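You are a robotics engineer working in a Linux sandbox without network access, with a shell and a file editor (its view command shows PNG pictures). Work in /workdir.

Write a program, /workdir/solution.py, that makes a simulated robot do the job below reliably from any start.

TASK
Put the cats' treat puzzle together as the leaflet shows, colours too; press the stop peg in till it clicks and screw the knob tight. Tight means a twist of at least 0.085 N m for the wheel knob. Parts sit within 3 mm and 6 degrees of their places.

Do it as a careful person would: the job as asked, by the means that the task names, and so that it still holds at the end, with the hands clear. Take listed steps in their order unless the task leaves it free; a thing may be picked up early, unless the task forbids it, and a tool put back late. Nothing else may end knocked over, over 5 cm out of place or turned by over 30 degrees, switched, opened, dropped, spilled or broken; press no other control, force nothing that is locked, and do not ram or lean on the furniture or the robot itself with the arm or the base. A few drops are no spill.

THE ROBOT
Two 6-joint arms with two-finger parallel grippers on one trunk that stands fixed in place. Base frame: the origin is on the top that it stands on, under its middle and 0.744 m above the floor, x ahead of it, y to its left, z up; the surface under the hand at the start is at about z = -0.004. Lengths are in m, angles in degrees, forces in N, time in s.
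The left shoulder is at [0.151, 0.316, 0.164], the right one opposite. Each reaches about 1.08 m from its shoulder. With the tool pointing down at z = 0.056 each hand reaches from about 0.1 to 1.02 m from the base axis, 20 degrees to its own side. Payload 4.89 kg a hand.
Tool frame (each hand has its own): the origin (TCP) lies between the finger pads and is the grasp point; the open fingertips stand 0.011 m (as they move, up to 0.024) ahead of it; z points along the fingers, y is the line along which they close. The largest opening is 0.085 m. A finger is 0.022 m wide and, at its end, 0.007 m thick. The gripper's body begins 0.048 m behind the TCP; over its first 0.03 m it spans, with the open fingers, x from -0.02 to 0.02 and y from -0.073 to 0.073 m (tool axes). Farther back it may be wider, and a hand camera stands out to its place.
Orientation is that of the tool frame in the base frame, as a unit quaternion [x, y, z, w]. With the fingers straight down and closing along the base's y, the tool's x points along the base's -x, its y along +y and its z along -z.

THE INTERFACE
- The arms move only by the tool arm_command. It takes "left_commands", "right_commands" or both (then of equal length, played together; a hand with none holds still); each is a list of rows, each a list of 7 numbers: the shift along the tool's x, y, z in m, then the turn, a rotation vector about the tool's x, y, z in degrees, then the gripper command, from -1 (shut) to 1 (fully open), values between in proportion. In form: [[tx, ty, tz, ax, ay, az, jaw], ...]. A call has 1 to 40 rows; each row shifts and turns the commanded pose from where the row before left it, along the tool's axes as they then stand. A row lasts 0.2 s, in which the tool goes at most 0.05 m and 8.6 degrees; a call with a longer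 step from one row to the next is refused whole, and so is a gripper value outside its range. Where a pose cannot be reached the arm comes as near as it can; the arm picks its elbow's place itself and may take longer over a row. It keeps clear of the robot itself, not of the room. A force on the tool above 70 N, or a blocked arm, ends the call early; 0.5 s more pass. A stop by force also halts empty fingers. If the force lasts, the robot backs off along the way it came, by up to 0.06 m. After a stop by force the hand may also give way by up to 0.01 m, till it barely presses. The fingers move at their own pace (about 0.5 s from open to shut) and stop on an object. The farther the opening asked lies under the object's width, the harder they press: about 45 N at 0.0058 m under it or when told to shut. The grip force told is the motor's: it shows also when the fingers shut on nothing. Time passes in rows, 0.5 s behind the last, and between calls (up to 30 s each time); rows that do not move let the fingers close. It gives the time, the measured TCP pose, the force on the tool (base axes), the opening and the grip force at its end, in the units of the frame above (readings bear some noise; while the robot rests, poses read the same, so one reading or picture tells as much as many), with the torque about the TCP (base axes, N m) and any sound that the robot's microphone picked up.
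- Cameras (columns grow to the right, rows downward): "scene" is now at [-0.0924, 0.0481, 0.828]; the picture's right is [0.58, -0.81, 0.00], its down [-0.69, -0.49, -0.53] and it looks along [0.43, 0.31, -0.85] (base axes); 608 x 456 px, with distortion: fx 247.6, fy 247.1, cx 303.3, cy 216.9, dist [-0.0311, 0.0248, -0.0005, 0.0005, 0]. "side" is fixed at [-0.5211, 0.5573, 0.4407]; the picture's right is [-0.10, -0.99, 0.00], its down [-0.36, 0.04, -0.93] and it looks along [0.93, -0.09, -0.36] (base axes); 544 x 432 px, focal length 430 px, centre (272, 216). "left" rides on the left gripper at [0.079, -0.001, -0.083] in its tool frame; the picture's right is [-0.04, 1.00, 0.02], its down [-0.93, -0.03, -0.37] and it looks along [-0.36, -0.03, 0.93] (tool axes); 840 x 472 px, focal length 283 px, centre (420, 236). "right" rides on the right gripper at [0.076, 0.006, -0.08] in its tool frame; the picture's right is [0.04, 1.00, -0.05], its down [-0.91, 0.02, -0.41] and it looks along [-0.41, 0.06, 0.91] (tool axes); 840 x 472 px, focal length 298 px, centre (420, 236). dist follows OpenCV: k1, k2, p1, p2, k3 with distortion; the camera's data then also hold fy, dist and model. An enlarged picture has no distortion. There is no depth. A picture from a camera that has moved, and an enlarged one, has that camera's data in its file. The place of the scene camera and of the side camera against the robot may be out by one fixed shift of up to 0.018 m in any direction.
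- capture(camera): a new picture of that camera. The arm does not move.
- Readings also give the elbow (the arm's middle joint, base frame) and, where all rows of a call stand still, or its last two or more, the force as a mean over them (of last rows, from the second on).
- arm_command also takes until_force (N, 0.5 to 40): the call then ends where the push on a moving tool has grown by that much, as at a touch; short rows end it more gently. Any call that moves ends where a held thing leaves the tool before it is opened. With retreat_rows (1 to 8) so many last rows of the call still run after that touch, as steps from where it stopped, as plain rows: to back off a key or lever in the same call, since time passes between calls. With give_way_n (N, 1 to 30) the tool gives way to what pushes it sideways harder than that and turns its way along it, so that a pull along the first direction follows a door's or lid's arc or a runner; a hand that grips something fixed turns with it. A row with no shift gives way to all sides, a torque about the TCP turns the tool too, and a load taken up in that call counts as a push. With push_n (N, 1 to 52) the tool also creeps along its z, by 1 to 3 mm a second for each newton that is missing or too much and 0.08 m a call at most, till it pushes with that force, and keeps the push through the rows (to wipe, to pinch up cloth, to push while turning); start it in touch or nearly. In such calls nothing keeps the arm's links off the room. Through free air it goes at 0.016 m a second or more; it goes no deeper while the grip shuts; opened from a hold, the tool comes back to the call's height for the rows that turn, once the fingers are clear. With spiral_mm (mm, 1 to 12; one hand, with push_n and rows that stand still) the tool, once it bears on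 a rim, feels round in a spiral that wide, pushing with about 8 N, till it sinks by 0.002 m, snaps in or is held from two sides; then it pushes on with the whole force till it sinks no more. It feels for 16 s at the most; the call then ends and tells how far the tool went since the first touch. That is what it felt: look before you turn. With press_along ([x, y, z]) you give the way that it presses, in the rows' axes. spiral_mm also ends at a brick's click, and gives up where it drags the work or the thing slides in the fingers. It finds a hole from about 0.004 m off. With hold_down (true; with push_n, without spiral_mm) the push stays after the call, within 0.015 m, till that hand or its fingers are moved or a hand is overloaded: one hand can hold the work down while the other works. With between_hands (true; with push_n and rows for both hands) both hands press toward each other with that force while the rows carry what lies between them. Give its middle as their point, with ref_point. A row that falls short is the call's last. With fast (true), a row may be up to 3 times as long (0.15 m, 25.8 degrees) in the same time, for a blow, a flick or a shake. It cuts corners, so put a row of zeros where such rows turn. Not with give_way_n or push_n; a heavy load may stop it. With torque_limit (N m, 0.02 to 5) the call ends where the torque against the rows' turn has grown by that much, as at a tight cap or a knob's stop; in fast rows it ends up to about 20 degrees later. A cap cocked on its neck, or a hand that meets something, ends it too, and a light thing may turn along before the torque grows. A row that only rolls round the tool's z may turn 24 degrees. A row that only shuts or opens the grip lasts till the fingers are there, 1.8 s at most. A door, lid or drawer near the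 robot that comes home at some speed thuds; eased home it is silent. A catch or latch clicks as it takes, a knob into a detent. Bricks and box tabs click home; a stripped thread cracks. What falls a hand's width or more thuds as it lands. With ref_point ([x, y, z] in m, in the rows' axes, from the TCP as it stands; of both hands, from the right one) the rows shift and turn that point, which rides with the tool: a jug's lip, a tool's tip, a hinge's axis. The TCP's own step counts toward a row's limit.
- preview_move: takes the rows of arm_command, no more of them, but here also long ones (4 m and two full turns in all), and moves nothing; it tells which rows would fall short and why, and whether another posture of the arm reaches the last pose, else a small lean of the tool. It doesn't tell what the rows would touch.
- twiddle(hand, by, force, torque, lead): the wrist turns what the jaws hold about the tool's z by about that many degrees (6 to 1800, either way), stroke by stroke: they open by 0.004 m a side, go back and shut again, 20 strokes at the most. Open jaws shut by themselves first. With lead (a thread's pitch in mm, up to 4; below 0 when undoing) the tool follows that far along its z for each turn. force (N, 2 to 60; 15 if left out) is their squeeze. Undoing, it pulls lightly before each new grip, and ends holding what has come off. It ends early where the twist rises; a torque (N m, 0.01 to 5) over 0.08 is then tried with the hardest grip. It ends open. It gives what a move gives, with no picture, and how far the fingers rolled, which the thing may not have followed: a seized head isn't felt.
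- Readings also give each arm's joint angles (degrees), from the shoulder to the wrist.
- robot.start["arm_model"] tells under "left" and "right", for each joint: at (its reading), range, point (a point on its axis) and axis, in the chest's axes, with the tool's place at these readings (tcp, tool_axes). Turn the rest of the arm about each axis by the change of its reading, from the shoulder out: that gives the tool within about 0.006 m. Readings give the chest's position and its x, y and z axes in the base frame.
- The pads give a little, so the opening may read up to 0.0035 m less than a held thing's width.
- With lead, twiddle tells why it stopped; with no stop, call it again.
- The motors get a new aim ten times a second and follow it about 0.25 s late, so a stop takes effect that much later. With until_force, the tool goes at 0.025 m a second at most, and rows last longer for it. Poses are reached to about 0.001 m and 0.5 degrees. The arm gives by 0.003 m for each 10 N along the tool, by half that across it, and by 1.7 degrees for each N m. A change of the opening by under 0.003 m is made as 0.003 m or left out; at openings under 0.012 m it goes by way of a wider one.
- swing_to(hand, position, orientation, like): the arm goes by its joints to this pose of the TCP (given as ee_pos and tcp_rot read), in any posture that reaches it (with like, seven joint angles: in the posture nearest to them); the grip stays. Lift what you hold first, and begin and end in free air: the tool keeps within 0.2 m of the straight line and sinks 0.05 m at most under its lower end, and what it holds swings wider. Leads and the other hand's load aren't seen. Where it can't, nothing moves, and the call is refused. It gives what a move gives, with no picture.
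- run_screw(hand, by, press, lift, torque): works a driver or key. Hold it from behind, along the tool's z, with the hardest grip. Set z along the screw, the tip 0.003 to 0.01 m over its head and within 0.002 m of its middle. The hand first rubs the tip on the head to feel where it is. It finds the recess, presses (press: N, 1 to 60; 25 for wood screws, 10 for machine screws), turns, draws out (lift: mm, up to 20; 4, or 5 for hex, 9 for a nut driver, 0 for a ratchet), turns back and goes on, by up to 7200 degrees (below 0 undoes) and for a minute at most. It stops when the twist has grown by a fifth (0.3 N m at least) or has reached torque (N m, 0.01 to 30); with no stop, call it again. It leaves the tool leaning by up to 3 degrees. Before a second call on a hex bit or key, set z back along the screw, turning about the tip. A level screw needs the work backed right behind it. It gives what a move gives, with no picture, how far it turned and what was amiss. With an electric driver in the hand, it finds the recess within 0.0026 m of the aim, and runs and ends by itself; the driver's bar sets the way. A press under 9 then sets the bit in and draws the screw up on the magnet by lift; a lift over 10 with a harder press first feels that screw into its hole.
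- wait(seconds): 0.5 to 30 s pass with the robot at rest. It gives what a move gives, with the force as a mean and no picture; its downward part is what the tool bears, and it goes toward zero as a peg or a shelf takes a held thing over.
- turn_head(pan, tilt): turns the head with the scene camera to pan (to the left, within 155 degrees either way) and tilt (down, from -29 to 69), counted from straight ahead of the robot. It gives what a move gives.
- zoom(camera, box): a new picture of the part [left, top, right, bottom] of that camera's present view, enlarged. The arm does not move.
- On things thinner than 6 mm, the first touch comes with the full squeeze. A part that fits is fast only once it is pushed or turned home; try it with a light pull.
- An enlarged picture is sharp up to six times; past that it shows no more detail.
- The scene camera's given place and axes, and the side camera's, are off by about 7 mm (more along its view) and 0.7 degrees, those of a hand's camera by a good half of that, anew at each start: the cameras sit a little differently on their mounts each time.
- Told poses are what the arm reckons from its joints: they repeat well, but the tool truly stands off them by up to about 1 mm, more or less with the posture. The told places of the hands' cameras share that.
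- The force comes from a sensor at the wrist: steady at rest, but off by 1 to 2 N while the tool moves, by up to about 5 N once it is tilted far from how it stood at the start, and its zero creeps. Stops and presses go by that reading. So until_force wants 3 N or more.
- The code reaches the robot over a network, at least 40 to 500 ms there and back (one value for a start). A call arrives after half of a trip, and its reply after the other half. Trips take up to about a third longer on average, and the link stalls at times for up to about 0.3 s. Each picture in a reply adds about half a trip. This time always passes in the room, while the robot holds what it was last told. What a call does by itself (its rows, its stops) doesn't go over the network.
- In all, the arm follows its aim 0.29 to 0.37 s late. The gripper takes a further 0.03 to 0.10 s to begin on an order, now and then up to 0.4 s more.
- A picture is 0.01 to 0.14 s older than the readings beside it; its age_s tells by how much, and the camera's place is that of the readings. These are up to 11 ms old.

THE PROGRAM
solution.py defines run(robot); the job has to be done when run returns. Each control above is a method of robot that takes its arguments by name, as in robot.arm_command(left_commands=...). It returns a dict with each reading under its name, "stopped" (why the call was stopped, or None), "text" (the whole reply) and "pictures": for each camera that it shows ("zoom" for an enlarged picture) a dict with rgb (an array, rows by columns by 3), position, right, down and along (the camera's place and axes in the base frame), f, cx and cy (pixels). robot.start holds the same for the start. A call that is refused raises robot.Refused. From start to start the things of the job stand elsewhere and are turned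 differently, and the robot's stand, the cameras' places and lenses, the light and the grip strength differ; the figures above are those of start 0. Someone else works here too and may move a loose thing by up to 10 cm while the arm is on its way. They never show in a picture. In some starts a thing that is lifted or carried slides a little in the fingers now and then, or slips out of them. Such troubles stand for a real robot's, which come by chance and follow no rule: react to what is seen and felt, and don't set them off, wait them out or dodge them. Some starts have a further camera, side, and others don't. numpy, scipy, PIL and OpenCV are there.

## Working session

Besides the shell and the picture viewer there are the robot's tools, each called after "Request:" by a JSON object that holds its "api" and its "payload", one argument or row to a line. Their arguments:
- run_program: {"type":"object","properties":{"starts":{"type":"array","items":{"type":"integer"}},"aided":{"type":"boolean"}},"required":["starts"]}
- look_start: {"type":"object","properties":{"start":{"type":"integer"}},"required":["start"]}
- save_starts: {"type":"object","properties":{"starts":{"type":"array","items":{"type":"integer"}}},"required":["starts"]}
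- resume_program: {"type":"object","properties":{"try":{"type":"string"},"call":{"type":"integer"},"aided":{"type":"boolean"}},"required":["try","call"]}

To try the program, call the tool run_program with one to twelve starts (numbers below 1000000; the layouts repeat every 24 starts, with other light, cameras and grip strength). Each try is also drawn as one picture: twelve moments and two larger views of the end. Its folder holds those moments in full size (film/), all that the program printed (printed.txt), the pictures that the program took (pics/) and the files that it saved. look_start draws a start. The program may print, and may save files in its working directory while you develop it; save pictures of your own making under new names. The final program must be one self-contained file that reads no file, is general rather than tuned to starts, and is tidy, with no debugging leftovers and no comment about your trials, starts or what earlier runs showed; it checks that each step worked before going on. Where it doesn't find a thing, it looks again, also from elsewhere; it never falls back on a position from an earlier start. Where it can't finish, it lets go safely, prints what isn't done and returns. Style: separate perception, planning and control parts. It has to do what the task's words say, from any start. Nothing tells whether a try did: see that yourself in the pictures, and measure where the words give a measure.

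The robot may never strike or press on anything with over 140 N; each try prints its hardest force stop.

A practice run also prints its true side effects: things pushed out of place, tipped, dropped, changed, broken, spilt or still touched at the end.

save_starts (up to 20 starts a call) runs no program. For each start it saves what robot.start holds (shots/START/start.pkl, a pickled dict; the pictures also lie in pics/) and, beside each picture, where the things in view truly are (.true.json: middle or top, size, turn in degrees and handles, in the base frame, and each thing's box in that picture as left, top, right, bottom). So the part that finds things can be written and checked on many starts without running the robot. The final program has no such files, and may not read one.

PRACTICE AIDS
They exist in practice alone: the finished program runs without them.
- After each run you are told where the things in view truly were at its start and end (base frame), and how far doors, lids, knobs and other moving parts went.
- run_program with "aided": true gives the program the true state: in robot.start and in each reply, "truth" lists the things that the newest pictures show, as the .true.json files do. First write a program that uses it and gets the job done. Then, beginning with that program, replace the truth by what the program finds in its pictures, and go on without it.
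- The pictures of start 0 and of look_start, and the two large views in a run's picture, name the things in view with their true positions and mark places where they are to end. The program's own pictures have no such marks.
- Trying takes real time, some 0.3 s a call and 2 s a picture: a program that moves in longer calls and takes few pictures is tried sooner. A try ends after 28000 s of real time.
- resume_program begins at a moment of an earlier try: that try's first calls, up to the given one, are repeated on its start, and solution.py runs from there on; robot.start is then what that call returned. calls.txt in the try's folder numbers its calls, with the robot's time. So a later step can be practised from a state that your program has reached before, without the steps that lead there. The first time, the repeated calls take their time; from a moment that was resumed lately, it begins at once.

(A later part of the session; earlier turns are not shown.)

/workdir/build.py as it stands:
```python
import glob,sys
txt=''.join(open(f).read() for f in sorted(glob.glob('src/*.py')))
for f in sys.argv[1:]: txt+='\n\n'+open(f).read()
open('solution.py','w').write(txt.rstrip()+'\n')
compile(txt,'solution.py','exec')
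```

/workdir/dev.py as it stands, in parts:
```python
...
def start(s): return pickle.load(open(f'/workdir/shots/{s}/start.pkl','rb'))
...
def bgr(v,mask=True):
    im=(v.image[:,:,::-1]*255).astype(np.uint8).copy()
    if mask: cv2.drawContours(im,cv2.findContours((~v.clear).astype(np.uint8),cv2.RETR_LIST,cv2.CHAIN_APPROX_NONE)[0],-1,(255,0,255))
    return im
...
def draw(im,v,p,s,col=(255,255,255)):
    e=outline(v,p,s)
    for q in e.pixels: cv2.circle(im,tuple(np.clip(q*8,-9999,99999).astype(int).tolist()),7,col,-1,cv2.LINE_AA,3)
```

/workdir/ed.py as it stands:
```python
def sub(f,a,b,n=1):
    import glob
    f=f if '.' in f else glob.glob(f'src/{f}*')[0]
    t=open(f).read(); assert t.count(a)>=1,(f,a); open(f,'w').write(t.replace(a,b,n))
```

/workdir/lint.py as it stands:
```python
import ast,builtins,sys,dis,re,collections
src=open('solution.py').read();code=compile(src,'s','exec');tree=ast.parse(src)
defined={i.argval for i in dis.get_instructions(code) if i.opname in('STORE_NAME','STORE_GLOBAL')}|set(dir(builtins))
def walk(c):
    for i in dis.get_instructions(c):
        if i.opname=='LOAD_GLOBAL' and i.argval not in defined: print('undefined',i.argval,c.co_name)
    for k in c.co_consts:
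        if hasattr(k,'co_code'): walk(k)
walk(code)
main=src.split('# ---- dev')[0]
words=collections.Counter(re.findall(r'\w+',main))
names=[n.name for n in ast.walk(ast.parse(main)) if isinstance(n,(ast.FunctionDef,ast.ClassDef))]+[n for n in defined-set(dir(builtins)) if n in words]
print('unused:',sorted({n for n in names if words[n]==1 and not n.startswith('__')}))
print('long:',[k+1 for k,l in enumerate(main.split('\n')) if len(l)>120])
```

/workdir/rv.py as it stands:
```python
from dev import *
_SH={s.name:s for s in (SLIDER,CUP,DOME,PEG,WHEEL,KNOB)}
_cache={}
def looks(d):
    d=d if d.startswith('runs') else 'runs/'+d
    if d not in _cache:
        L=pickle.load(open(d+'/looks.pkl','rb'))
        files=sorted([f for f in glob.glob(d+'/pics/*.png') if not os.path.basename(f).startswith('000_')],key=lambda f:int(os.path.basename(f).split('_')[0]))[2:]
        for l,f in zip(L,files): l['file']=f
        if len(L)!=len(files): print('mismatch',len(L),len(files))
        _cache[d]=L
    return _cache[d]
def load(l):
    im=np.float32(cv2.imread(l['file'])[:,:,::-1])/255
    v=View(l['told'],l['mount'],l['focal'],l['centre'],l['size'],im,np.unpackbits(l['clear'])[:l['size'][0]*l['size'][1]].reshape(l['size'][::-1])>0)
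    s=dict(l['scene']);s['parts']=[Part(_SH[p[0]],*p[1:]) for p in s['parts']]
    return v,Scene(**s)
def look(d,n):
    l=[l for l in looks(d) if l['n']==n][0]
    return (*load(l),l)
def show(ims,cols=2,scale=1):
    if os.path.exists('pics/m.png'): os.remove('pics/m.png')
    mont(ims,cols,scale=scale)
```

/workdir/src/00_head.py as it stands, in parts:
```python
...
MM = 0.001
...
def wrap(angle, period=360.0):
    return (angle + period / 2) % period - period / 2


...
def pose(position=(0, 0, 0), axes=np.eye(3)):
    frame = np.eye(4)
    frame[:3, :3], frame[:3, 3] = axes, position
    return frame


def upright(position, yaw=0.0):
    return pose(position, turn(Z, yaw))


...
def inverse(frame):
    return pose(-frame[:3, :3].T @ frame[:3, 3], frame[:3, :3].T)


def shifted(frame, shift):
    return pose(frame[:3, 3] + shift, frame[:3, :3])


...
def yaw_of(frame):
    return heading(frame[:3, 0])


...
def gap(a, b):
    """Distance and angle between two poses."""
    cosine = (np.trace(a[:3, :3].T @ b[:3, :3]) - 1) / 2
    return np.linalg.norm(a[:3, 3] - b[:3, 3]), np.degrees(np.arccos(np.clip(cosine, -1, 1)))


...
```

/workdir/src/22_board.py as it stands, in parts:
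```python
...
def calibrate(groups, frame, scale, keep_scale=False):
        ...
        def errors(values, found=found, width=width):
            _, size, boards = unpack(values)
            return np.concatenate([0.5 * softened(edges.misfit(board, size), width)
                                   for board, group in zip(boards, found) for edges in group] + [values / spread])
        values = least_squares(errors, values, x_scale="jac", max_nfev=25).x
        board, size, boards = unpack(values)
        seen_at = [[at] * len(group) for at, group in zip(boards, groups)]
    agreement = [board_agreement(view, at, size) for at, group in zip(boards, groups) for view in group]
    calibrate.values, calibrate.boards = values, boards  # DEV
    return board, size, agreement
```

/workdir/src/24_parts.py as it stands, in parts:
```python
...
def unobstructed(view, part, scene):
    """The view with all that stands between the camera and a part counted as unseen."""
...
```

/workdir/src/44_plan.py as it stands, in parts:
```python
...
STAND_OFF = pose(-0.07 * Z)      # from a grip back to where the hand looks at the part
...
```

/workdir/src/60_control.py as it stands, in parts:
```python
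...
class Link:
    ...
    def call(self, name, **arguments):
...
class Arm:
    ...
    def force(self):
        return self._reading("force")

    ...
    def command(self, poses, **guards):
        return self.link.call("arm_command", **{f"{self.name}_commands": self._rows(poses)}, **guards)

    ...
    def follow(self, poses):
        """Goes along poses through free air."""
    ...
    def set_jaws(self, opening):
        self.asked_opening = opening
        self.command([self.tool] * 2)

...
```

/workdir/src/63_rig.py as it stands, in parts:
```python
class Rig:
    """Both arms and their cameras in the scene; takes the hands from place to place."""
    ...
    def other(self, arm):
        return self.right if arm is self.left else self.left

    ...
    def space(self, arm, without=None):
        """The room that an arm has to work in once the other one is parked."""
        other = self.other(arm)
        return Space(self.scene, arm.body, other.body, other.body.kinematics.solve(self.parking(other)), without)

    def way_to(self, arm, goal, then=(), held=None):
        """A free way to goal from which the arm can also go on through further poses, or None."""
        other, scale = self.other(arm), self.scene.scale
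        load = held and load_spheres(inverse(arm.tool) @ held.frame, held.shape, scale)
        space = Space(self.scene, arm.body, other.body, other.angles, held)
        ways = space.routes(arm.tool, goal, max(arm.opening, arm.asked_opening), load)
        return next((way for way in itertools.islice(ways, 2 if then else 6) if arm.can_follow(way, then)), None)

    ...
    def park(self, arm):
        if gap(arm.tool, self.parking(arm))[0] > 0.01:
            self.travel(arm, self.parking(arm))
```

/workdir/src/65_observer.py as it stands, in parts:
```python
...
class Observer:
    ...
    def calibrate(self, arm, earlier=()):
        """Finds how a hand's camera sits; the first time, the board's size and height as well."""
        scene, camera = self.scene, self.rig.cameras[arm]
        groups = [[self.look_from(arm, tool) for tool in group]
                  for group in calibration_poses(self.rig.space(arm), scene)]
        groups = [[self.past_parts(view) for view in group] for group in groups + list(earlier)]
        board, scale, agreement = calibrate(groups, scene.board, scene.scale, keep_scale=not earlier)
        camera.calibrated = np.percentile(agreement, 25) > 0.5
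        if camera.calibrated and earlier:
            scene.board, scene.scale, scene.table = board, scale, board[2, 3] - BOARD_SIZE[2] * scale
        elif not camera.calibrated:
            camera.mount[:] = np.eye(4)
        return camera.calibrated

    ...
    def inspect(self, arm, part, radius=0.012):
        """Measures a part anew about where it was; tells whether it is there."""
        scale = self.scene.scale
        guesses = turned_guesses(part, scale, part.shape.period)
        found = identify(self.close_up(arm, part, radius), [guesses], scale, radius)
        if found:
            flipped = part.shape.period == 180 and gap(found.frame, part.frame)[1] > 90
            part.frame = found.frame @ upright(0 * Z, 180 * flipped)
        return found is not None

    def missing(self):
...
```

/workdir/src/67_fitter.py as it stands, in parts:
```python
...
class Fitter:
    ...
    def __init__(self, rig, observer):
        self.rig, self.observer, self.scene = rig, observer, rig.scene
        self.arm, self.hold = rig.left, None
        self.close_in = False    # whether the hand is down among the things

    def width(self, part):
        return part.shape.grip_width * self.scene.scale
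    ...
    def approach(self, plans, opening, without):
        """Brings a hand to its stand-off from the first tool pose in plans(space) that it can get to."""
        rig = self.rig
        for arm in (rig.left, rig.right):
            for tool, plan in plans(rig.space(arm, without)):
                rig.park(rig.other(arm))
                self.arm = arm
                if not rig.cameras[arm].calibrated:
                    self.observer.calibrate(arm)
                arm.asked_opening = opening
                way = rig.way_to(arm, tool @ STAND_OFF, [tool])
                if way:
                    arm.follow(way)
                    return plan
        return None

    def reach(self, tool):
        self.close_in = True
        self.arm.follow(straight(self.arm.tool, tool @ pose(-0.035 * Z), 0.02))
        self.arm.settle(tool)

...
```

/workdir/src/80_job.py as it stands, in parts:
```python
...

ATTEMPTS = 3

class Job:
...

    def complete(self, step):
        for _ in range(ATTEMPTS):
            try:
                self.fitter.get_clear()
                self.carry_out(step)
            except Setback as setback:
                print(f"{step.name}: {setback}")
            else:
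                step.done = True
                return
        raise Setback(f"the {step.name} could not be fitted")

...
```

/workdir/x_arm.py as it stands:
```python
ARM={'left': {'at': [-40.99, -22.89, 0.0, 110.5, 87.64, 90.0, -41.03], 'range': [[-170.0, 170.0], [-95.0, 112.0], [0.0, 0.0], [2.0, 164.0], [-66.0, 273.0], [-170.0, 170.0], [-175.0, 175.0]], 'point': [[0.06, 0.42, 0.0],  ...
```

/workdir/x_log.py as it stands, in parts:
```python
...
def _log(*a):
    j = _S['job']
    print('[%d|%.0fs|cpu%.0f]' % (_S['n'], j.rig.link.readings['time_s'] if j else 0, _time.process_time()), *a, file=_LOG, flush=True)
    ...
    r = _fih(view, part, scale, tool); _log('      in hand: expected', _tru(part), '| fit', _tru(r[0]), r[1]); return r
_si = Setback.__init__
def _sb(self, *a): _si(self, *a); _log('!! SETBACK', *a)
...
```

```bash
cd /workdir && python3 - <<'E'
from ed import sub
sub('65','''        if found:
            flipped = part.shape.period == 180 and gap(found.frame, part.frame)[1] > 90
            part.frame = found.frame @ upright(0 * Z, 180 * flipped)
''','''        if found:
            turned = yaw_of(inverse(part.frame) @ found.frame)
            seen = wrap(turned, part.shape.period) if part.shape.period else 0.0
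            part.frame = found.frame @ upright(0 * Z, seen - turned)
''')
sub('65','camera.calibrated = np.percentile(agreement, 25) > 0.5','camera.calibrated = min(agreement) > 0.4')
sub('x_log.py','''_si = Setback''','''_cal = calibrate
def calibrate(*a, **k):
    r = _cal(*a, **k); _log('      agreement', np.array(r[2])); return r
_si = Setback''')
sub('22','    calibrate.values, calibrate.boards = values, boards  # DEV\n','')
sub('67','''        rig = self.rig
        for arm in (rig.left, rig.right):
            for tool, plan in plans(rig.space(arm, without)):
                rig.park(rig.other(arm))
                self.arm = arm
                if not rig.cameras[arm].calibrated:
                    self.observer.calibrate(arm)
                arm.asked_opening = opening
                way = rig.way_to(arm, tool @ STAND_OFF, [tool])
                if way:
                    arm.follow(way)
                    return plan
        return None
''','''        rig = self.rig
        for arm, choosy in itertools.product((rig.left, rig.right), (True, False)):
            for tool, plan in plans(rig.space(arm, without)):
                if choosy and any(np.less(gap(tool, other), (0.01, 12)).all() for other in self.shunned):
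                    continue
                rig.park(rig.other(arm))
                self.arm = arm
                if not rig.cameras[arm].calibrated:
                    self.observer.calibrate(arm)
                arm.asked_opening = opening
                way = rig.way_to(arm, tool @ STAND_OFF, [tool @ pose(Z * 0.004 * choosy)])
                if way:
                    self.aim = tool
                    arm.follow(way)
                    return plan
        return None
''')
sub('67','''        self.close_in = False    # whether the hand is down among the things
''','''        self.close_in = False            # whether the hand is down among the things
        self.aim, self.shunned = None, []  # the last tool pose aimed for, and those at which something went wrong
''')
sub('80','''                print(f"{step.name}: {setback}")
''','''                print(f"{step.name}: {setback}")
                self.fitter.shun_last_aim()
''')
sub('67','''    def reach(self, tool):''','''    def shun_last_aim(self):
        if self.aim is not None:
            self.shunned.append(self.aim)

    def reach(self, tool):''')
sub('80','''    def complete(self, step):
''','''    def complete(self, step):
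        self.fitter.aim, self.fitter.shunned = None, []
''')
sub('80','ATTEMPTS = 3','ATTEMPTS = 4')
E
python3 build.py x_log.py; python3 lint.py
```

```text
unused: ['run']
long: [138, 629, 1632]
```

Request:
{"api": "run_program", "payload": {
  "starts": [0,3,4,5],
  "aided": true
}}

```text
start 0: the program ran to its end; ended at 359 s after 272 calls; force stops 0; side effects: none; picture: runs/016_start0/film.png
truly, at the start (base frame, m): puzzle board middle [0.391, 0.407, 0.024], turned -124.0 degrees; blue slider middle [0.18, 0.08, 0.014], turned -177.0 degrees; treat cup middle [0.265, 0.048, 0.011], turned -135.0 degrees; blue dome middle [0.41, 0.684, 0.014], turned -142.0 degrees; yellow slider middle [0.087, 0.276, 0.014], turned -127.0 degrees; treat cup middle [0.668, 0.463, 0.011], turned -104.0 degrees; yellow dome middle [0.698, 0.601, 0.014], turned -134.0 degrees; red slider middle [0.208, 0.256, 0.014], turned -126.0 degrees; treat cup middle [0.452, 0.752, 0.011], turned -126.0 degrees; red dome middle [0.69, 0.766, 0.014], turned -118.0 degrees; treat wheel middle [0.306, 0.181, 0.005], turned -123.0 degrees; stop peg middle [0.516, 0.569, 0.011], turned -106.0 degrees; wheel knob middle [0.044, 0.181, 0.005], turned 173.0 degrees; puzzle leaflet middle [0.56, 0.138, 0.123], turned -141.0 degrees
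truly, at the end (base frame, m): puzzle board middle [0.391, 0.407, 0.024], turned -124.0 degrees; blue slider middle [0.402, 0.518, 0.041], turned -121.0 degrees; treat cup middle [0.265, 0.048, 0.011], turned -135.0 degrees; blue dome middle [0.41, 0.684, 0.014], turned -142.0 degrees; yellow slider middle [0.373, 0.474, 0.041], turned -122.0 degrees; treat cup middle [0.668, 0.463, 0.011], turned -104.0 degrees; yellow dome middle [0.698, 0.601, 0.014], turned -134.0 degrees; red slider middle [0.343, 0.43, 0.041], turned -125.0 degrees; treat cup middle [0.452, 0.752, 0.011], turned -126.0 degrees; red dome middle [0.69, 0.766, 0.014], turned -118.0 degrees; treat wheel middle [0.306, 0.181, 0.005], turned -123.0 degrees; stop peg middle [0.574, 0.506, 0.006], turned -139.0 degrees; wheel knob middle [0.044, 0.181, 0.005], turned 173.0 degrees; puzzle leaflet middle [0.56, 0.138, 0.123], turned -141.0 degrees
black stop peg: the black stop peg is not where it was
black stop peg: no black stop peg is to be seen
black stop peg: no black stop peg is to be seen
black stop peg: no black stop peg is to be seen
Stopped: the black stop peg could not be fitted.
Not done: black stop peg, steel cup, steel cup, steel cup, red dome, blue dome, yellow dome, green wheel, black knob.

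start 3: the program ran to its end; ended at 498 s after 327 calls; force stops 0; side effects: none; picture: runs/016_start3/film.png
truly, at the start (base frame, m): puzzle board middle [0.359, 0.333, 0.025], turned -127.0 degrees; blue slider middle [0.36, 0.662, 0.015], turned 146.0 degrees; treat cup middle [0.585, 0.653, 0.013], turned -159.0 degrees; blue dome middle [0.194, 0.123, 0.015], turned -120.0 degrees; yellow slider middle [0.026, 0.194, 0.015], turned -148.0 degrees; treat cup middle [0.567, 0.465, 0.013], turned -127.0 degrees; yellow dome middle [0.308, 0.571, 0.015], turned -145.0 degrees; red slider middle [0.167, 0.211, 0.015], turned -32.0 degrees; treat cup middle [0.517, 0.671, 0.013], turned -125.0 degrees; red dome middle [0.427, 0.609, 0.015], turned -137.0 degrees; treat wheel middle [0.277, 0.119, 0.007], turned -138.0 degrees; stop peg middle [0.111, 0.16, 0.013], turned -165.0 degrees; wheel knob middle [0.066, 0.068, 0.006], turned -87.0 degrees; puzzle leaflet middle [0.571, 0.122, 0.132], turned -139.0 degrees
truly, at the end (base frame, m): puzzle board middle [0.359, 0.333, 0.025], turned -127.0 degrees; blue slider middle [0.376, 0.443, 0.042], turned 52.0 degrees; treat cup middle [0.585, 0.653, 0.013], turned -159.0 degrees; blue dome middle [0.194, 0.123, 0.015], turned -120.0 degrees; yellow slider middle [0.345, 0.401, 0.042], turned -126.0 degrees; treat cup middle [0.567, 0.465, 0.013], turned -127.0 degrees; yellow dome middle [0.308, 0.571, 0.015], turned -145.0 degrees; red slider middle [0.313, 0.359, 0.042], turned 54.0 degrees; treat cup middle [0.517, 0.671, 0.013], turned -125.0 degrees; red dome middle [0.427, 0.609, 0.015], turned -137.0 degrees; treat wheel middle [0.277, 0.119, 0.007], turned -138.0 degrees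; stop peg middle [0.219, 0.193, 0.013], turned 146.0 degrees; wheel knob middle [0.066, 0.068, 0.006], turned -87.0 degrees; puzzle leaflet middle [0.571, 0.122, 0.132], turned -139.0 degrees
blue slider: the blue slider sits off its place
blue slider: the blue slider sits off its place
black stop peg: the black stop peg does not go in
black stop peg: the black stop peg does not go in
black stop peg: the black stop peg does not go in
black stop peg: the black stop peg does not go in
Stopped: the black stop peg could not be fitted.
Not done: black stop peg, steel cup, steel cup, steel cup, red dome, blue dome, yellow dome, green wheel, black knob.

start 4: the program ran to its end; ended at 478 s after 356 calls; force stops 0; side effects: none; picture: runs/016_start4/film.png
truly, at the start (base frame, m): puzzle board middle [0.39, 0.313, 0.02], turned -126.0 degrees; blue slider middle [0.436, 0.684, 0.011], turned -75.0 degrees; treat cup middle [0.38, 0.532, 0.009], turned -107.0 degrees; blue dome middle [0.608, 0.474, 0.012], turned -106.0 degrees; yellow slider middle [0.149, 0.027, 0.011], turned -134.0 degrees; treat cup middle [0.177, 0.299, 0.009], turned -113.0 degrees; yellow dome middle [0.581, 0.623, 0.012], turned -117.0 degrees; red slider middle [0.18, 0.142, 0.011], turned -29.0 degrees; treat cup middle [0.48, 0.767, 0.009], turned -151.0 degrees; red dome middle [0.586, 0.771, 0.012], turned -132.0 degrees; treat wheel middle [0.29, 0.138, 0.004], turned -142.0 degrees; stop peg middle [0.107, 0.171, 0.009], turned -96.0 degrees; wheel knob middle [0.014, 0.168, 0.003], turned -156.0 degrees; puzzle leaflet middle [0.699, 0.24, 0.133], turned -118.0 degrees
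truly, at the end (base frame, m): puzzle board middle [0.39, 0.313, 0.02], turned -126.0 degrees; blue slider middle [0.404, 0.413, 0.036], turned -126.0 degrees; treat cup middle [0.45, 0.323, 0.022], turned -142.0 degrees; blue dome middle [0.608, 0.474, 0.012], turned -106.0 degrees; yellow slider middle [0.376, 0.375, 0.036], turned 54.0 degrees; treat cup middle [0.489, 0.377, 0.022], turned -46.0 degrees; yellow dome middle [0.581, 0.623, 0.012], turned -117.0 degrees; red slider middle [0.347, 0.335, 0.036], turned 55.0 degrees; treat cup middle [0.411, 0.269, 0.022], turned 155.0 degrees; red dome middle [0.531, 0.453, 0.012], turned -165.0 degrees; treat wheel middle [0.29, 0.138, 0.004], turned -142.0 degrees; stop peg middle [0.318, 0.294, 0.023], turned 11.0 degrees; wheel knob middle [0.014, 0.168, 0.003], turned -156.0 degrees
red dome: the red dome slid in the fingers
red dome: the red dome slid in the fingers
red dome: the red dome slid in the fingers
red dome: the red dome slid in the fingers
Stopped: the red dome could not be fitted.
Not done: red dome, blue dome, yellow dome, green wheel, black knob.

start 5: the program ran to its end; ended at 458 s after 280 calls; force stops 0; side effects: none; picture: runs/016_start5/film.png
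truly, at the start (base frame, m): puzzle board middle [0.298, 0.266, 0.02], turned -133.0 degrees; red slider middle [0.416, 0.44, 0.011], turned 172.0 degrees; treat cup middle [0.229, 0.38, 0.009], turned -93.0 degrees; red dome middle [0.614, 0.485, 0.011], turned -141.0 degrees; yellow slider middle [-0.097, 0.132, 0.011], turned 177.0 degrees; treat cup middle [0.375, 0.525, 0.009], turned -129.0 degrees; yellow dome middle [0.464, 0.55, 0.011], turned -86.0 degrees; blue slider middle [0.136, 0.008, 0.011], turned 88.0 degrees; treat cup middle [0.107, 0.268, 0.009], turned -151.0 degrees; blue dome middle [0.538, 0.383, 0.011], turned -95.0 degrees; treat wheel middle [0.228, -0.031, 0.003], turned -133.0 degrees; stop peg middle [0.031, 0.081, 0.009], turned -150.0 degrees; wheel knob middle [0.009, -0.103, 0.003], turned -134.0 degrees; puzzle leaflet middle [0.538, 0.136, 0.121], turned -138.0 degrees
truly, at the end (base frame, m): puzzle board middle [0.282, 0.257, 0.02], turned -131.0 degrees; red slider middle [0.313, 0.364, 0.035], turned 49.0 degrees; treat cup middle [0.229, 0.38, 0.009], turned -93.0 degrees; red dome middle [0.614, 0.485, 0.011], turned -141.0 degrees; yellow slider middle [0.281, 0.327, 0.035], turned -131.0 degrees; treat cup middle [0.375, 0.525, 0.009], turned -129.0 degrees; yellow dome middle [0.464, 0.55, 0.011], turned -86.0 degrees; blue slider middle [0.25, 0.291, 0.035], turned -131.0 degrees; treat cup middle [0.107, 0.268, 0.009], turned -151.0 degrees; blue dome middle [0.538, 0.383, 0.011], turned -95.0 degrees; treat wheel middle [0.228, -0.031, 0.003], turned -133.0 degrees; stop peg middle [0.111, 0.155, 0.009], turned -61.0 degrees; wheel knob middle [0.009, -0.103, 0.003], turned -134.0 degrees; puzzle leaflet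 middle [0.538, 0.136, 0.121], turned -138.0 degrees
black stop peg: the black stop peg does not go in
black stop peg: the black stop peg does not go in
black stop peg: the black stop peg does not go in
black stop peg: the black stop peg does not go in
Stopped: the black stop peg could not be fitted.
Not done: black stop peg, steel cup, steel cup, steel cup, blue dome, red dome, yellow dome, green wheel, black knob.
```

```bash
cd /workdir; c(){ cut -c1-230 | sed 's/stopped in row/row/; s/(left hand)//; s/|cpu[0-9]*//'; }; grep -h agreement runs/016*/log.txt; grep -A14 "complete black stop" runs/016_start0/log.txt | c; echo S3; grep -B4 "SETBACK the blue" runs/016_start3/log.txt | c;  grep -A22 "complete black stop" runs/016_start3/log.txt | c; echo S4;  grep -A75 "complete black stop" runs/016_start4/log.txt | c; echo S5; grep -B7 -m1 "does not go" runs/016_start5/log.txt | c;  grep "track_board" runs/016_start5/log.txt | c | head -5
```

```text
[38|52s|cpu10]       agreement [0.9  0.95 0.87 0.92 0.95 0.88 0.92 0.92 0.93 0.91]
[38|61s|cpu11]       agreement [0.91 0.91 0.88 0.93 0.95 0.85 0.92 0.9  0.86 0.9 ]
[38|54s|cpu10]       agreement [0.93 0.94 0.9  0.93 0.93 0.9  0.9  0.92 0.93 0.91]
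[38|61s|cpu11]       agreement [0.91 0.85 0.77 0.86 0.84 0.74 0.87 0.91 0.79 0.91]
[180|250s] > complete black stop peg
[180|250s] > search 
[180|250s] > take black stop peg
[182|253s]    approach black stop peg left tilt 0
[183|253s]    inspect left black stop peg True err [ 0.24 -1.16  0.15] yaw 0.0 tilt 0/0.0 sc 0.98
[186|257s]    inspect left black stop peg False err [-57.76  57.84   5.15] yaw 0.0 tilt 92/0.0 sc 0.00
[186|257s] !! SETBACK the black stop peg is not where it was
[187|259s] > search 
[190|262s]    scan left [0.47 0.59 0.28] missing ['black stop peg']
[194|266s]    scan left [0.47 0.59 0.28] missing ['black stop peg']
[198|272s]    scan left [0.47 0.59 0.28] missing ['black stop peg']
[201|274s]    scan left [0.65 0.74 0.25] missing ['black stop peg']
[204|278s]    scan left [0.5  0.44 0.28] missing ['black stop peg']
[207|282s]    scan left [0.28 0.29 0.28] missing ['black stop peg']
[211|287s]    scan left [0.65 0.74 0.25] missing ['black stop peg']
S3
[96|147s]    track_board left moved 0.3 err [-0.04  0.27] 0.6 z 0.0
[97|147s]    inspect left blue slider True err [-0.32 -0.33 -0.49] yaw 0.4 tilt 0/0.0 sc 0.98
[108|176s]    track_board left moved 0.6 err [ 0.3  -0.25] 0.6 z 0.0
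[109|176s]    inspect left blue slider True err [-0.16 -0.42 -0.08] yaw -1.5 tilt 0/0.0 sc 0.88
[109|176s] !! SETBACK the blue slider sits off its place
--
[112|179s]    track_board left moved 0.4 err [-0.07 -0.18] 0.6 z 0.0
[113|179s]    inspect left blue slider True err [-0.45 -0.38 -0.14] yaw -1.6 tilt 0/0.0 sc 0.85
[121|191s]    track_board left moved 0.2 err [ 0.14 -0.28] 0.6 z 0.0
[122|191s]    inspect left blue slider True err [-0.22 -0.38 -0.09] yaw -1.5 tilt 0/0.0 sc 0.90
[122|191s] !! SETBACK the blue slider sits off its place
[216|321s] > complete black stop peg
[216|321s] > search 
[216|321s] > take black stop peg
[218|326s]    approach black stop peg left tilt 0
[219|326s]    inspect left black stop peg True err [-0.32 -0.15 -0.44] yaw 0.0 tilt 0/0.0 sc 0.98
[223|331s]    inspect left black stop peg True err [-0.35 -0.41 -0.45] yaw 0.0 tilt 0/0.0 sc 0.98
[226|336s] > insert black stop peg
[229|341s]       in hand: expected err [0.19 1.11 0.45] yaw 0.0 tilt 0/0.4 sc 1.00 | fit err [0.11 0.6  0.27] yaw 0.0 tilt 0/0.4 sc 1.00 True
[229|341s]    check_hold  True err [0.11 0.6  0.27] yaw 0.0 tilt 0/0.4 sc 1.00 open -0.9
[230|341s]    track_board left moved 0.5 err [ 0.44 -0.08] 0.5 z 0.0
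[232|346s]       arm_command {'until_force': 4.0} [0.2787, 0.3121, 0.0663] F [0.3, 0.2, -0.5] open 0.02 ['row 10 : FORCE']
[233|348s]       arm_command {'until_force': 4.0} [0.2789, 0.3121, 0.0662] F [0.7, 0.4, -0.3] open 0.02 ['row 4 : FORCE']
[234|350s]       arm_command {'until_force': 7.0} [0.2792, 0.3116, 0.0654] F [0.6, 0.4, -0.8] open 0.02 ['row 6 : FORCE']
[234|350s]    lower  short 4.7
[234|350s] !! SETBACK the black stop peg does not go in
[235|352s] > set_aside 
[238|354s]       in hand: expected err [-0.03  0.16 -0.63] yaw 0.0 tilt 0/0.1 sc 1.00 | fit err [ 0.12  0.19 -0.24] yaw 0.0 tilt 0/0.2 sc 1.00 True
[238|354s]    check_hold  True err [ 0.12  0.19 -0.24] yaw 0.0 tilt 0/0.2 sc 1.00 open -0.9
[241|362s]       arm_command {'until_force': 3.0} [0.2196, 0.1926, 0.0416] F [-0.3, 0.0, 0.1] open 0.02 ['row 22 : FORCE']
[244|366s]    inspect left black stop peg True err [-0.46 -0.83 -0.3 ] yaw 0.0 tilt 0/0.0 sc 1.00
[244|366s] > take black stop peg
[246|370s]    approach black stop peg left tilt 0
[247|370s]    inspect left black stop peg True err [-0.2  -0.42 -0.38] yaw 0.0 tilt 0/0.0 sc 0.91
S4
[171|246s] > complete black stop peg
[171|246s] > search 
[171|246s] > take black stop peg
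[173|250s]    approach black stop peg left tilt 0
[174|250s]    inspect left black stop peg True err [-0.34  0.41  0.21] yaw 0.0 tilt 0/0.0 sc 0.95
[178|254s]    inspect left black stop peg True err [0.15 0.07 0.21] yaw 0.0 tilt 0/0.0 sc 0.99
[181|258s] > insert black stop peg
[184|263s]       in hand: expected err [ 0.82  0.1  -0.5 ] yaw 0.0 tilt 0/0.2 sc 1.00 | fit err [ 0.39  0.13 -0.37] yaw 0.0 tilt 0/0.2 sc 1.00 True
[184|263s]    check_hold  True err [ 0.39  0.13 -0.37] yaw 0.0 tilt 0/0.2 sc 1.00 open -1.0
[185|263s]    track_board left moved 0.1 err [0.07 0.83] 0.2 z 0.2
[187|268s]       arm_command {'until_force': 4.0} [0.318, 0.2934, 0.056] F [0.8, 1.0, -0.4] open 0.0179 ['row 12 : FORCE']
[187|268s]    lower  short 1.3
[189|272s] > press_home black stop peg
[189|272s] > touch_top black stop peg
[191|274s]    approach black stop peg left tilt 0
[193|276s]    track_board left moved 0.3 err [-0.17  0.93] 0.3 z 0.2
[196|282s]       arm_command {'until_force': 3.0} [0.3177, 0.2935, 0.0651] F [0.7, 0.3, -0.1] open 0.0 ['row 11 : FORCE']
[197|284s]       arm_command {'push_n': 20} [0.3176, 0.2936, 0.0605] F [-6.0, 0.8, 17.9] open 0.0 ['heard: snap']
[199|287s]       arm_command {'until_force': 3.0} [0.3181, 0.2946, 0.0606] F [-0.2, 0.2, -1.3] open 0.0 ['row 4 : FORCE']
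[201|289s]    track_board left moved 0.1 err [-0.07  0.98] 0.3 z 0.2
[202|289s]    inspect left black stop peg True err [-0.45  0.03 -0.58] yaw 0.0 tilt 0/0.0 sc 0.96
[202|289s]    check_seat black stop peg off [-0.08  0.08 -0.06] -0.0
[202|289s] > complete steel cup
[202|289s] > search 
[202|289s] > take steel cup
[203|289s]       preview_move {} None F None open None ["left hand would fall short: row 14 (row 14: the arm would meet the robot's body; short by 0.009 m and 0.0 degr"]
[204|289s]       preview_move {} None F None open None ["left hand would fall short: row 17 (row 17: the arm would meet the robot's body; short by 0.009 m and 0.0 degr"]
[206|292s]    approach steel cup left tilt 15
[207|292s]    inspect left steel cup True err [-0.47  0.13  0.7 ] yaw 0.0 tilt 0/0.0 sc 0.98
[210|296s]    inspect left steel cup True err [-0.27  0.18  0.95] yaw 0.0 tilt 0/0.0 sc 0.88
[214|301s] > insert steel cup
[217|306s]       in hand: expected err [-0.34  0.2   0.94] yaw 0.0 tilt 0/0.2 sc 0.90 | fit err [0.19 0.27 0.88] yaw 0.0 tilt 0/0.4 sc 0.92 True
[217|306s]    check_hold  True err [0.19 0.27 0.88] yaw 0.0 tilt 0/0.4 sc 0.90 open -0.5
[218|306s]    track_board left moved 0.8 err [0.39 0.34] 0.2 z 0.2
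[220|312s]       arm_command {'until_force': 4.0} [0.4917, 0.3772, 0.051] F [0.0, -0.1, 0.8] open 0.0429 ['row 16 : FORCE']
[220|312s]    lower  short 0.9
[223|315s]    track_board left moved 0.2 err [0.21 0.31] 0.2 z 0.2
[224|315s]    inspect left steel cup True err [ 0.07 -0.17  0.85] yaw 0.0 tilt 0/0.0 sc 0.92
[224|315s]    check_seat steel cup off [-0.82  0.48  0.36] -0.0
[224|315s] > complete steel cup
[224|315s] > search 
[224|315s] > take steel cup
[226|318s]    approach steel cup left tilt 0
[227|318s]    inspect left steel cup True err [0.15 0.64 0.77] yaw 0.0 tilt 0/0.0 sc 0.95
[230|322s]    inspect left steel cup True err [-0.24  0.47  1.03] yaw 0.0 tilt 0/0.0 sc 0.86
[234|326s] > insert steel cup
[237|330s]       in hand: expected err [-0.9   0.49  0.73] yaw 0.0 tilt 0/0.1 sc 0.89 | fit err [-0.75  0.49  0.61] yaw 0.0 tilt 0/0.5 sc 0.90 True
[237|330s]    check_hold  True err [-0.75  0.49  0.61] yaw 0.0 tilt 0/0.5 sc 0.89 open -0.2
[238|330s]    track_board left moved 0.1 err [0.2  0.39] 0.1 z 0.2
[240|336s]    lower  short 0.6
[243|339s]    track_board left moved 0.2 err [0.01 0.31] 0.2 z 0.2
[244|339s]    inspect left steel cup True err [-0.41  0.1   0.68] yaw 0.0 tilt 0/0.0 sc 0.87
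[244|339s]    check_seat steel cup off [-0.33  0.11  0.19] -0.0
[244|339s] > complete steel cup
[244|339s] > search 
[244|339s] > take steel cup
[246|344s]    approach steel cup left tilt 0
[247|344s]    inspect left steel cup True err [-0.38 -0.12  0.74] yaw 0.0 tilt 0/0.0 sc 0.92
[250|347s]    inspect left steel cup True err [-0.47 -0.15  0.9 ] yaw 0.0 tilt 0/0.0 sc 0.87
[253|352s] > insert steel cup
[256|356s]       in hand: expected err [-0.02  0.59  0.5 ] yaw 0.0 tilt 0/0.4 sc 0.92 | fit err [-0.53  0.38  0.67] yaw 0.0 tilt 0/0.3 sc 0.92 True
[256|356s]    check_hold  True err [-0.53  0.38  0.67] yaw 0.0 tilt 0/0.3 sc 0.92 open -0.2
[257|356s]    track_board left moved 0.3 err [-0.14  0.6 ] 0.2 z 0.2
[259|362s]    lower  short 1.0
[262|365s]    track_board left moved 0.1 err [-0.19  0.55] 0.2 z 0.2
[263|365s]    inspect left steel cup True err [-0.16  0.56  0.79] yaw 0.0 tilt 0/0.0 sc 0.92
[263|365s]    check_seat steel cup off [-0.24  0.31  0.3 ] 0.0
[263|365s] > complete red dome
[263|365s] > search 
[263|365s] > take red dome
[265|370s]    approach red dome left tilt 0
[266|370s]    inspect left red dome True err [-0.33  1.01  0.31] yaw 0.0 tilt 0/0.0 sc 1.00
[269|374s]    inspect left red dome True err [-0.27  0.95  0.27] yaw 0.0 tilt 0/0.0 sc 0.80
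[272|377s] > insert red dome
[275|381s]       in hand: expected err [0.21 0.27 0.97] yaw 0.0 tilt 0/0.3 sc 0.88 | fit err [-0.3  -0.02  0.68] yaw 0.0 tilt 0/4.3 sc 1.00 False
[275|381s]    check_hold  False err [0.21 0.27 0.97] yaw 0.0 tilt 0/0.3 sc 0.88 open -0.3
S5
[176|292s]       in hand: expected err [-0.17  0.27  0.02] yaw 0.0 tilt 0/0.2 sc 1.00 | fit err [-0.07  0.2  -0.22] yaw 0.0 tilt 0/0.1 sc 1.00 True
[176|292s]    check_hold  True err [-0.07  0.2  -0.22] yaw 0.0 tilt 0/0.1 sc 1.00 open -1.2
[177|292s]    track_board left moved 0.2 err [0.45 0.25] 0.1 z 0.0
[179|298s]       arm_command {'until_force': 4.0} [0.2232, 0.2522, 0.0618] F [-0.4, -1.0, 0.1] open 0.0176 ['row 9 : FORCE']
[180|299s]       arm_command {'until_force': 4.0} [0.2233, 0.2522, 0.0616] F [-0.4, -1.3, 0.8] open 0.0176 ['row 4 : FORCE']
[181|301s]       arm_command {'until_force': 7.0} [0.224, 0.2519, 0.0607] F [-0.2, -1.0, 0.3] open 0.0176 ['row 5 : FORCE']
[181|301s]    lower  short 3.7
[181|301s] !! SETBACK the black stop peg does not go in
[76|124s]    track_board left moved 0.3 err [0.58 0.3 ] 0.2 z 0.0
[84|135s]    track_board left moved 0.1 err [0.46 0.25] 0.2 z 0.0
[96|163s]    track_board left moved 0.3 err [ 0.3  -0.04] 0.1 z 0.0
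[111|183s]    track_board left moved 0.3 err [ 0.59 -0.11] 0.2 z 0.0
[119|195s]    track_board left moved 0.5 err [0.71 0.37] 0.2 z 0.0
```

```bash
cd /workdir && cat > lg.sh <<'E'
cut -c1-230 | sed 's/stopped in row/row/; s/ (left hand)//; s/|cpu[0-9]*//; s/arm_command//; s/until_force/uf/; s/ left / /; s/  */ /g' | grep -v -e '> search' -e 'check_hold  *True' -e preview_move
E
grep -B12 -A2 -E "moved ([0-9][0-9]|[2-9])" runs/016_start5/log.txt | sh lg.sh; python3 - <<'E'
from rv import *
ims=[]
for d,n,name in (('016_start4',275,'red dome'),('016_start3',229,'black stop peg'),('016_start0',186,'black stop peg')):
    v,sc,l=look(d,n);p=[p for p in sc.parts if p.name==name][0]
    v=unobstructed(v,p,sc);im=bgr(v);draw(im,v,p,sc.scale);ims.append(im)
v,sc,l=look('016_start0',190);ims.append(bgr(v))
show(ims)
E
cat > x_test.py <<'E'
def run(robot):
    np.set_printoptions(precision=1,suppress=True,linewidth=160)
    robot.start.setdefault('arm_model',ARM)
    rig=Rig(robot);link=rig.link;L=rig.left
    def say(tag):
        r=link.readings
        print(tag,'F',L.force,'z %.1f'%((L.tool-P)[2,3]/MM),'grip',r['left_grip_force'],[l[:30] for l in r['text'].split('\n') if not l.startswith(('left','right','chest','head','time'))])
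    P=L.tool;say('start');L.set_jaws(0);say('shut')
    for d in range(2,19):
        L.command([shifted(P,-Z*d*MM)]*2);say(d)
        if L.force[2]>45: break
    print([(t['centre'],t['tilt']) for t in link.call('capture',camera='left')['truth'] if 'peg' in t['name']])
E
python3 build.py x_arm.py x_test.py
```

```text
[182|303s] > set_aside 
[185|306s] in hand: expected err [ 0.09 -0.1 -0.09] yaw 0.0 tilt 0/0.3 sc 1.00 | fit err [ 0.12 -0.19 0.21] yaw 0.0 tilt 0/0.3 sc 1.00 True
[188|314s] {'uf': 3.0} [0.124, 0.1575, 0.0397] F [-0.8, -1.2, 1.0] open 0.0176 ['row 22: FORCE']
[191|318s] inspect black stop peg True err [ 0.48 -0.56 0.14] yaw 0.0 tilt 0/0.0 sc 1.00
[191|318s] > take black stop peg
[193|324s] approach black stop peg tilt 0
[194|324s] inspect black stop peg True err [ 0.17 -0.01 0.07] yaw 0.0 tilt 0/0.0 sc 0.99
[198|329s] inspect black stop peg True err [-0.05 -0.43 0.1 ] yaw 0.0 tilt 0/0.0 sc 0.99
[201|334s] > insert black stop peg
[204|338s] in hand: expected err [-0.47 0.06 0.6 ] yaw 0.0 tilt 0/0.1 sc 1.00 | fit err [-0.21 0.08 0.43] yaw 0.0 tilt 0/0.2 sc 1.00 True
[205|338s] track_board moved 3.3 err [ 0.51 -0.34] 0.3 z 0.0
[207|343s] {'uf': 4.0} [0.2215, 0.2537, 0.0595] F [0.6, -0.5, -0.3] open 0.0181 ['row 9: FORCE']
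[208|345s] {'uf': 4.0} [0.2216, 0.2537, 0.0595] F [-0.2, -0.9, 1.3] open 0.0181 ['row 4: FORCE']
--
[210|349s] > set_aside 
[213|352s] in hand: expected err [ 0.23 -0.02 -0.37] yaw 0.0 tilt 0/0.4 sc 1.00 | fit err [ 0.15 0.14 -0.24] yaw 0.0 tilt 0/0.4 sc 1.00 True
[217|361s] {'uf': 3.0} [0.1207, 0.1592, 0.0377] F [-0.5, -0.4, 1.6] open 0.0181 ['row 23: FORCE']
[220|364s] inspect black stop peg True err [-0.24 0.29 0.09] yaw 0.0 tilt 0/0.0 sc 1.00
[220|364s] > take black stop peg
[222|369s] approach black stop peg tilt 0
[223|369s] inspect black stop peg True err [-0.58 0.6 0.01] yaw 0.0 tilt 0/0.0 sc 1.00
[226|373s] inspect black stop peg True err [-0.15 0.16 0.07] yaw 0.0 tilt 0/0.0 sc 0.99
[229|378s] > insert black stop peg
[232|383s] in hand: expected err [ 0.49 0.31 -0.33] yaw 0.0 tilt 0/0.3 sc 1.00 | fit err [ 0.5 -0.06 -0.52] yaw 0.0 tilt 0/0.2 sc 1.00 True
[233|383s] track_board moved 3.4 err [0.35 0.44] 0.3 z 0.0
[235|388s] {'uf': 4.0} [0.2185, 0.2535, 0.06] F [0.0, -0.8, 1.3] open 0.0181 ['row 10: FORCE']
[236|390s] {'uf': 4.0} [0.2188, 0.2532, 0.0598] F [0.1, -0.9, 0.8] open 0.0181 ['row 4: FORCE']
--
[238|394s] > set_aside 
[241|396s] in hand: expected err [-0.11 -0.45 -0.32] yaw 0.0 tilt 0/0.2 sc 1.00 | fit err [-0.2 -0.17 -0.01] yaw 0.0 tilt 0/0.2 sc 1.00 True
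[244|405s] {'uf': 3.0} [0.1181, 0.1583, 0.0379] F [-0.5, -0.3, 1.6] open 0.0181 ['row 23: FORCE']
[247|408s] inspect black stop peg True err [-0.53 0.23 0.09] yaw 0.0 tilt 0/0.0 sc 0.99
[247|408s] > take black stop peg
[249|412s] approach black stop peg tilt 0
[250|412s] inspect black stop peg True err [-0.56 0.55 -0. ] yaw 0.0 tilt 0/0.0 sc 1.00
[253|416s] inspect black stop peg True err [-0.35 0.29 0.03] yaw 0.0 tilt 0/0.0 sc 1.00
[256|421s] > insert black stop peg
[259|425s] in hand: expected err [-0.59 -0.23 0.23] yaw 0.0 tilt 0/0.1 sc 1.00 | fit err [-0.36 -0.32 0.04] yaw 0.0 tilt 0/0.1 sc 1.00 True
[260|425s] track_board moved 5.8 err [0.46 0.29] -0.2 z 0.0
[263|428s] in hand: expected err [-0.16 0.58 0.04] yaw 0.0 tilt 0/0.1 sc 1.00 | fit err [-0.17 0.37 -0.29] yaw 0.0 tilt 0/0.1 sc 1.00 True
```

View /workdir/pics/m.png

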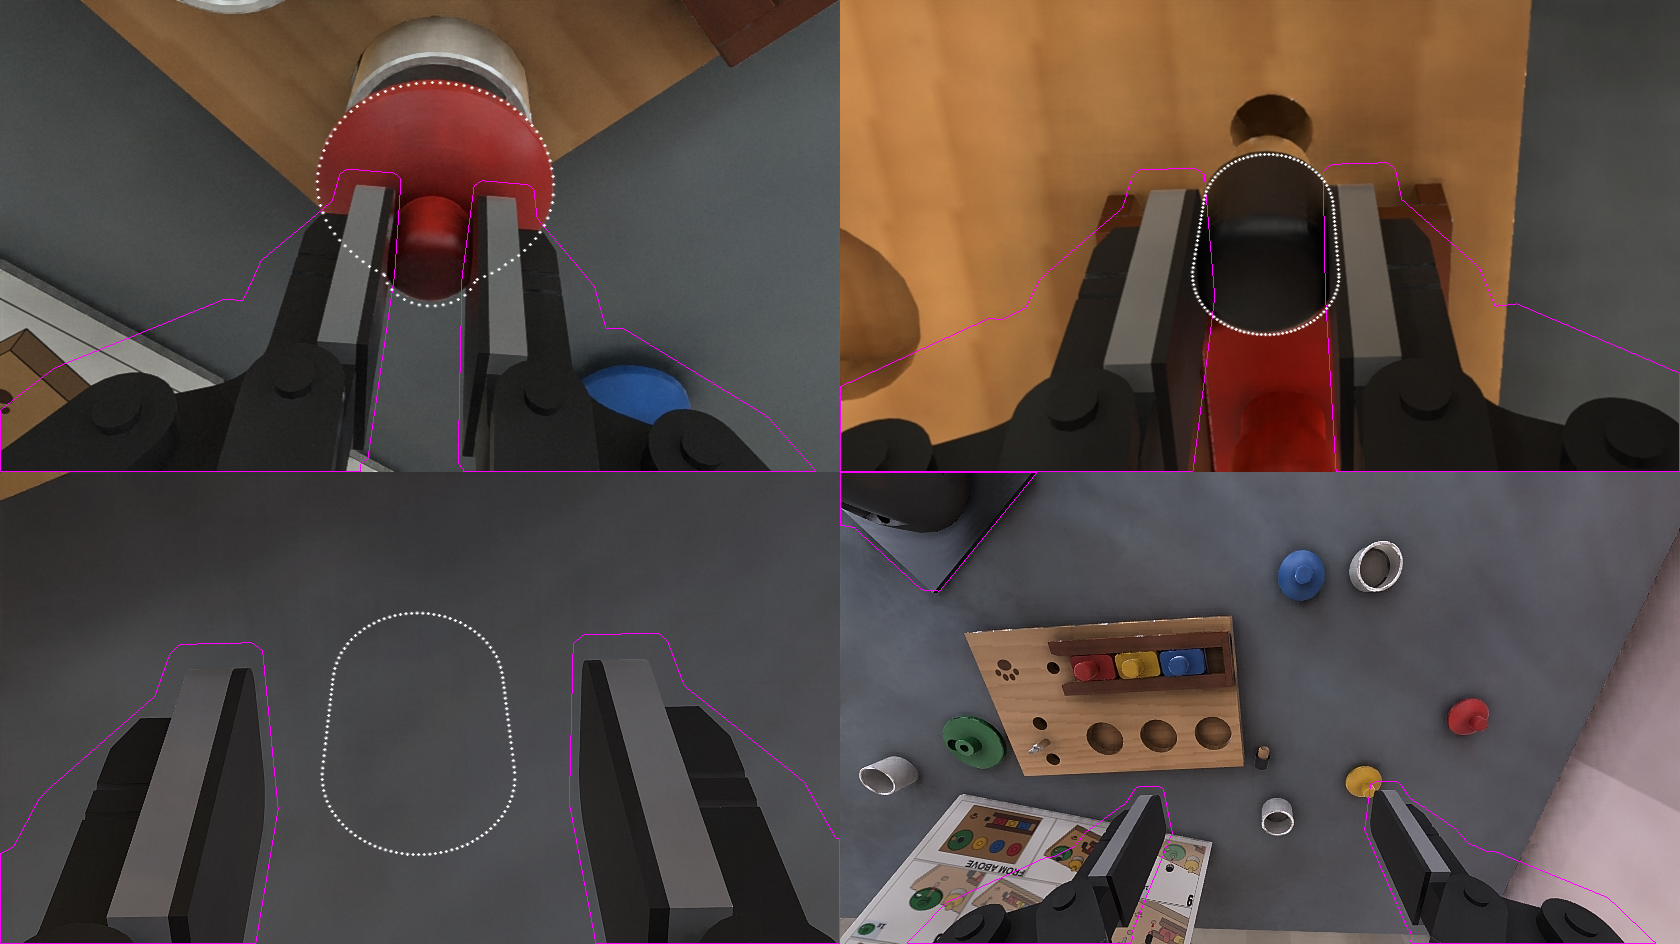

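Request:
{"api": "resume_program", "payload": {
  "try": "016_start3",
  "call": 231,
  "aided": true
}}

```text
start 3: the program ran to its end; ended at 369 s after 21 calls; force stops 0; side effects: tp stop is still touched; picture: runs/017_start3/film.png
truly, at the start (base frame, m): puzzle board middle [0.359, 0.333, 0.025], turned -127.0 degrees; blue slider middle [0.36, 0.662, 0.015], turned 146.0 degrees; treat cup middle [0.585, 0.653, 0.013], turned -159.0 degrees; blue dome middle [0.194, 0.123, 0.015], turned -120.0 degrees; yellow slider middle [0.026, 0.194, 0.015], turned -148.0 degrees; treat cup middle [0.567, 0.465, 0.013], turned -127.0 degrees; yellow dome middle [0.308, 0.571, 0.015], turned -145.0 degrees; red slider middle [0.167, 0.211, 0.015], turned -32.0 degrees; treat cup middle [0.517, 0.671, 0.013], turned -125.0 degrees; red dome middle [0.427, 0.609, 0.015], turned -137.0 degrees; treat wheel middle [0.277, 0.119, 0.007], turned -138.0 degrees; stop peg middle [0.111, 0.16, 0.013], turned -165.0 degrees; wheel knob middle [0.066, 0.068, 0.006], turned -87.0 degrees; puzzle leaflet middle [0.571, 0.122, 0.132], turned -139.0 degrees
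truly, at the end (base frame, m): puzzle board middle [0.359, 0.333, 0.025], turned -127.0 degrees; blue slider middle [0.376, 0.443, 0.042], turned 52.0 degrees; treat cup middle [0.585, 0.653, 0.013], turned -159.0 degrees; blue dome middle [0.194, 0.123, 0.015], turned -120.0 degrees; yellow slider middle [0.345, 0.401, 0.042], turned -126.0 degrees; treat cup middle [0.567, 0.465, 0.013], turned -127.0 degrees; yellow dome middle [0.308, 0.571, 0.015], turned -145.0 degrees; red slider middle [0.313, 0.359, 0.042], turned 54.0 degrees; treat cup middle [0.517, 0.671, 0.013], turned -125.0 degrees; red dome middle [0.427, 0.609, 0.015], turned -137.0 degrees; treat wheel middle [0.277, 0.119, 0.007], turned -138.0 degrees; stop peg middle [0.279, 0.312, 0.028], turned -70.0 degrees; wheel knob middle [0.066, 0.068, 0.006], turned -87.0 degrees; puzzle leaflet middle [0.571, 0.122, 0.132], turned -139.0 degrees
start F [-0.1  0.3 -0.4] z 0.0 grip 44.4 ['taken']
shut F [-0.1  0.2 -0.6] z -0.1 grip 74.5 []
2 F [-0.5  0.1 -0.5] z -2.0 grip 74.7 []
3 F [-0.4  0.2 -0.5] z -3.1 grip 75.2 []
4 F [-0.5  0.2 -0.5] z -4.0 grip 75.2 []
5 F [-0.5  0.2 -0.6] z -4.2 grip 74.1 []
6 F [-0.6  1.5  2.3] z -5.1 grip 74.5 []
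7 F [-1.   0.7  5.3] z -6.2 grip 75.1 []
8 F [-0.1  2.2  8.8] z -6.8 grip 74.8 []
9 F [2.  0.5 8.1] z -9.4 grip 74.7 []
10 F [4.1 1.1 9.4] z -9.7 grip 74.5 []
11 F [ 1.3  4.3 12.9] z -10.2 grip 75.1 []
12 F [ 1.6  1.9 15.6] z -10.5 grip 75.0 []
13 F [ 0.5  1.6 20.7] z -11.0 grip 74.8 []
14 F [ 1.1  3.4 26.9] z -11.9 grip 74.4 []
15 F [ 1.4  3.3 24.8] z -15.6 grip 74.7 ['heard: snap']
16 F [ 1.5  3.5 24.7] z -15.7 grip 74.6 []
17 F [ 2.2  5.4 30.4] z -15.7 grip 74.9 []
18 F [-0.3  5.5 36.7] z -15.7 grip 74.8 []
[([0.279, 0.312, 0.028], 0)]
```

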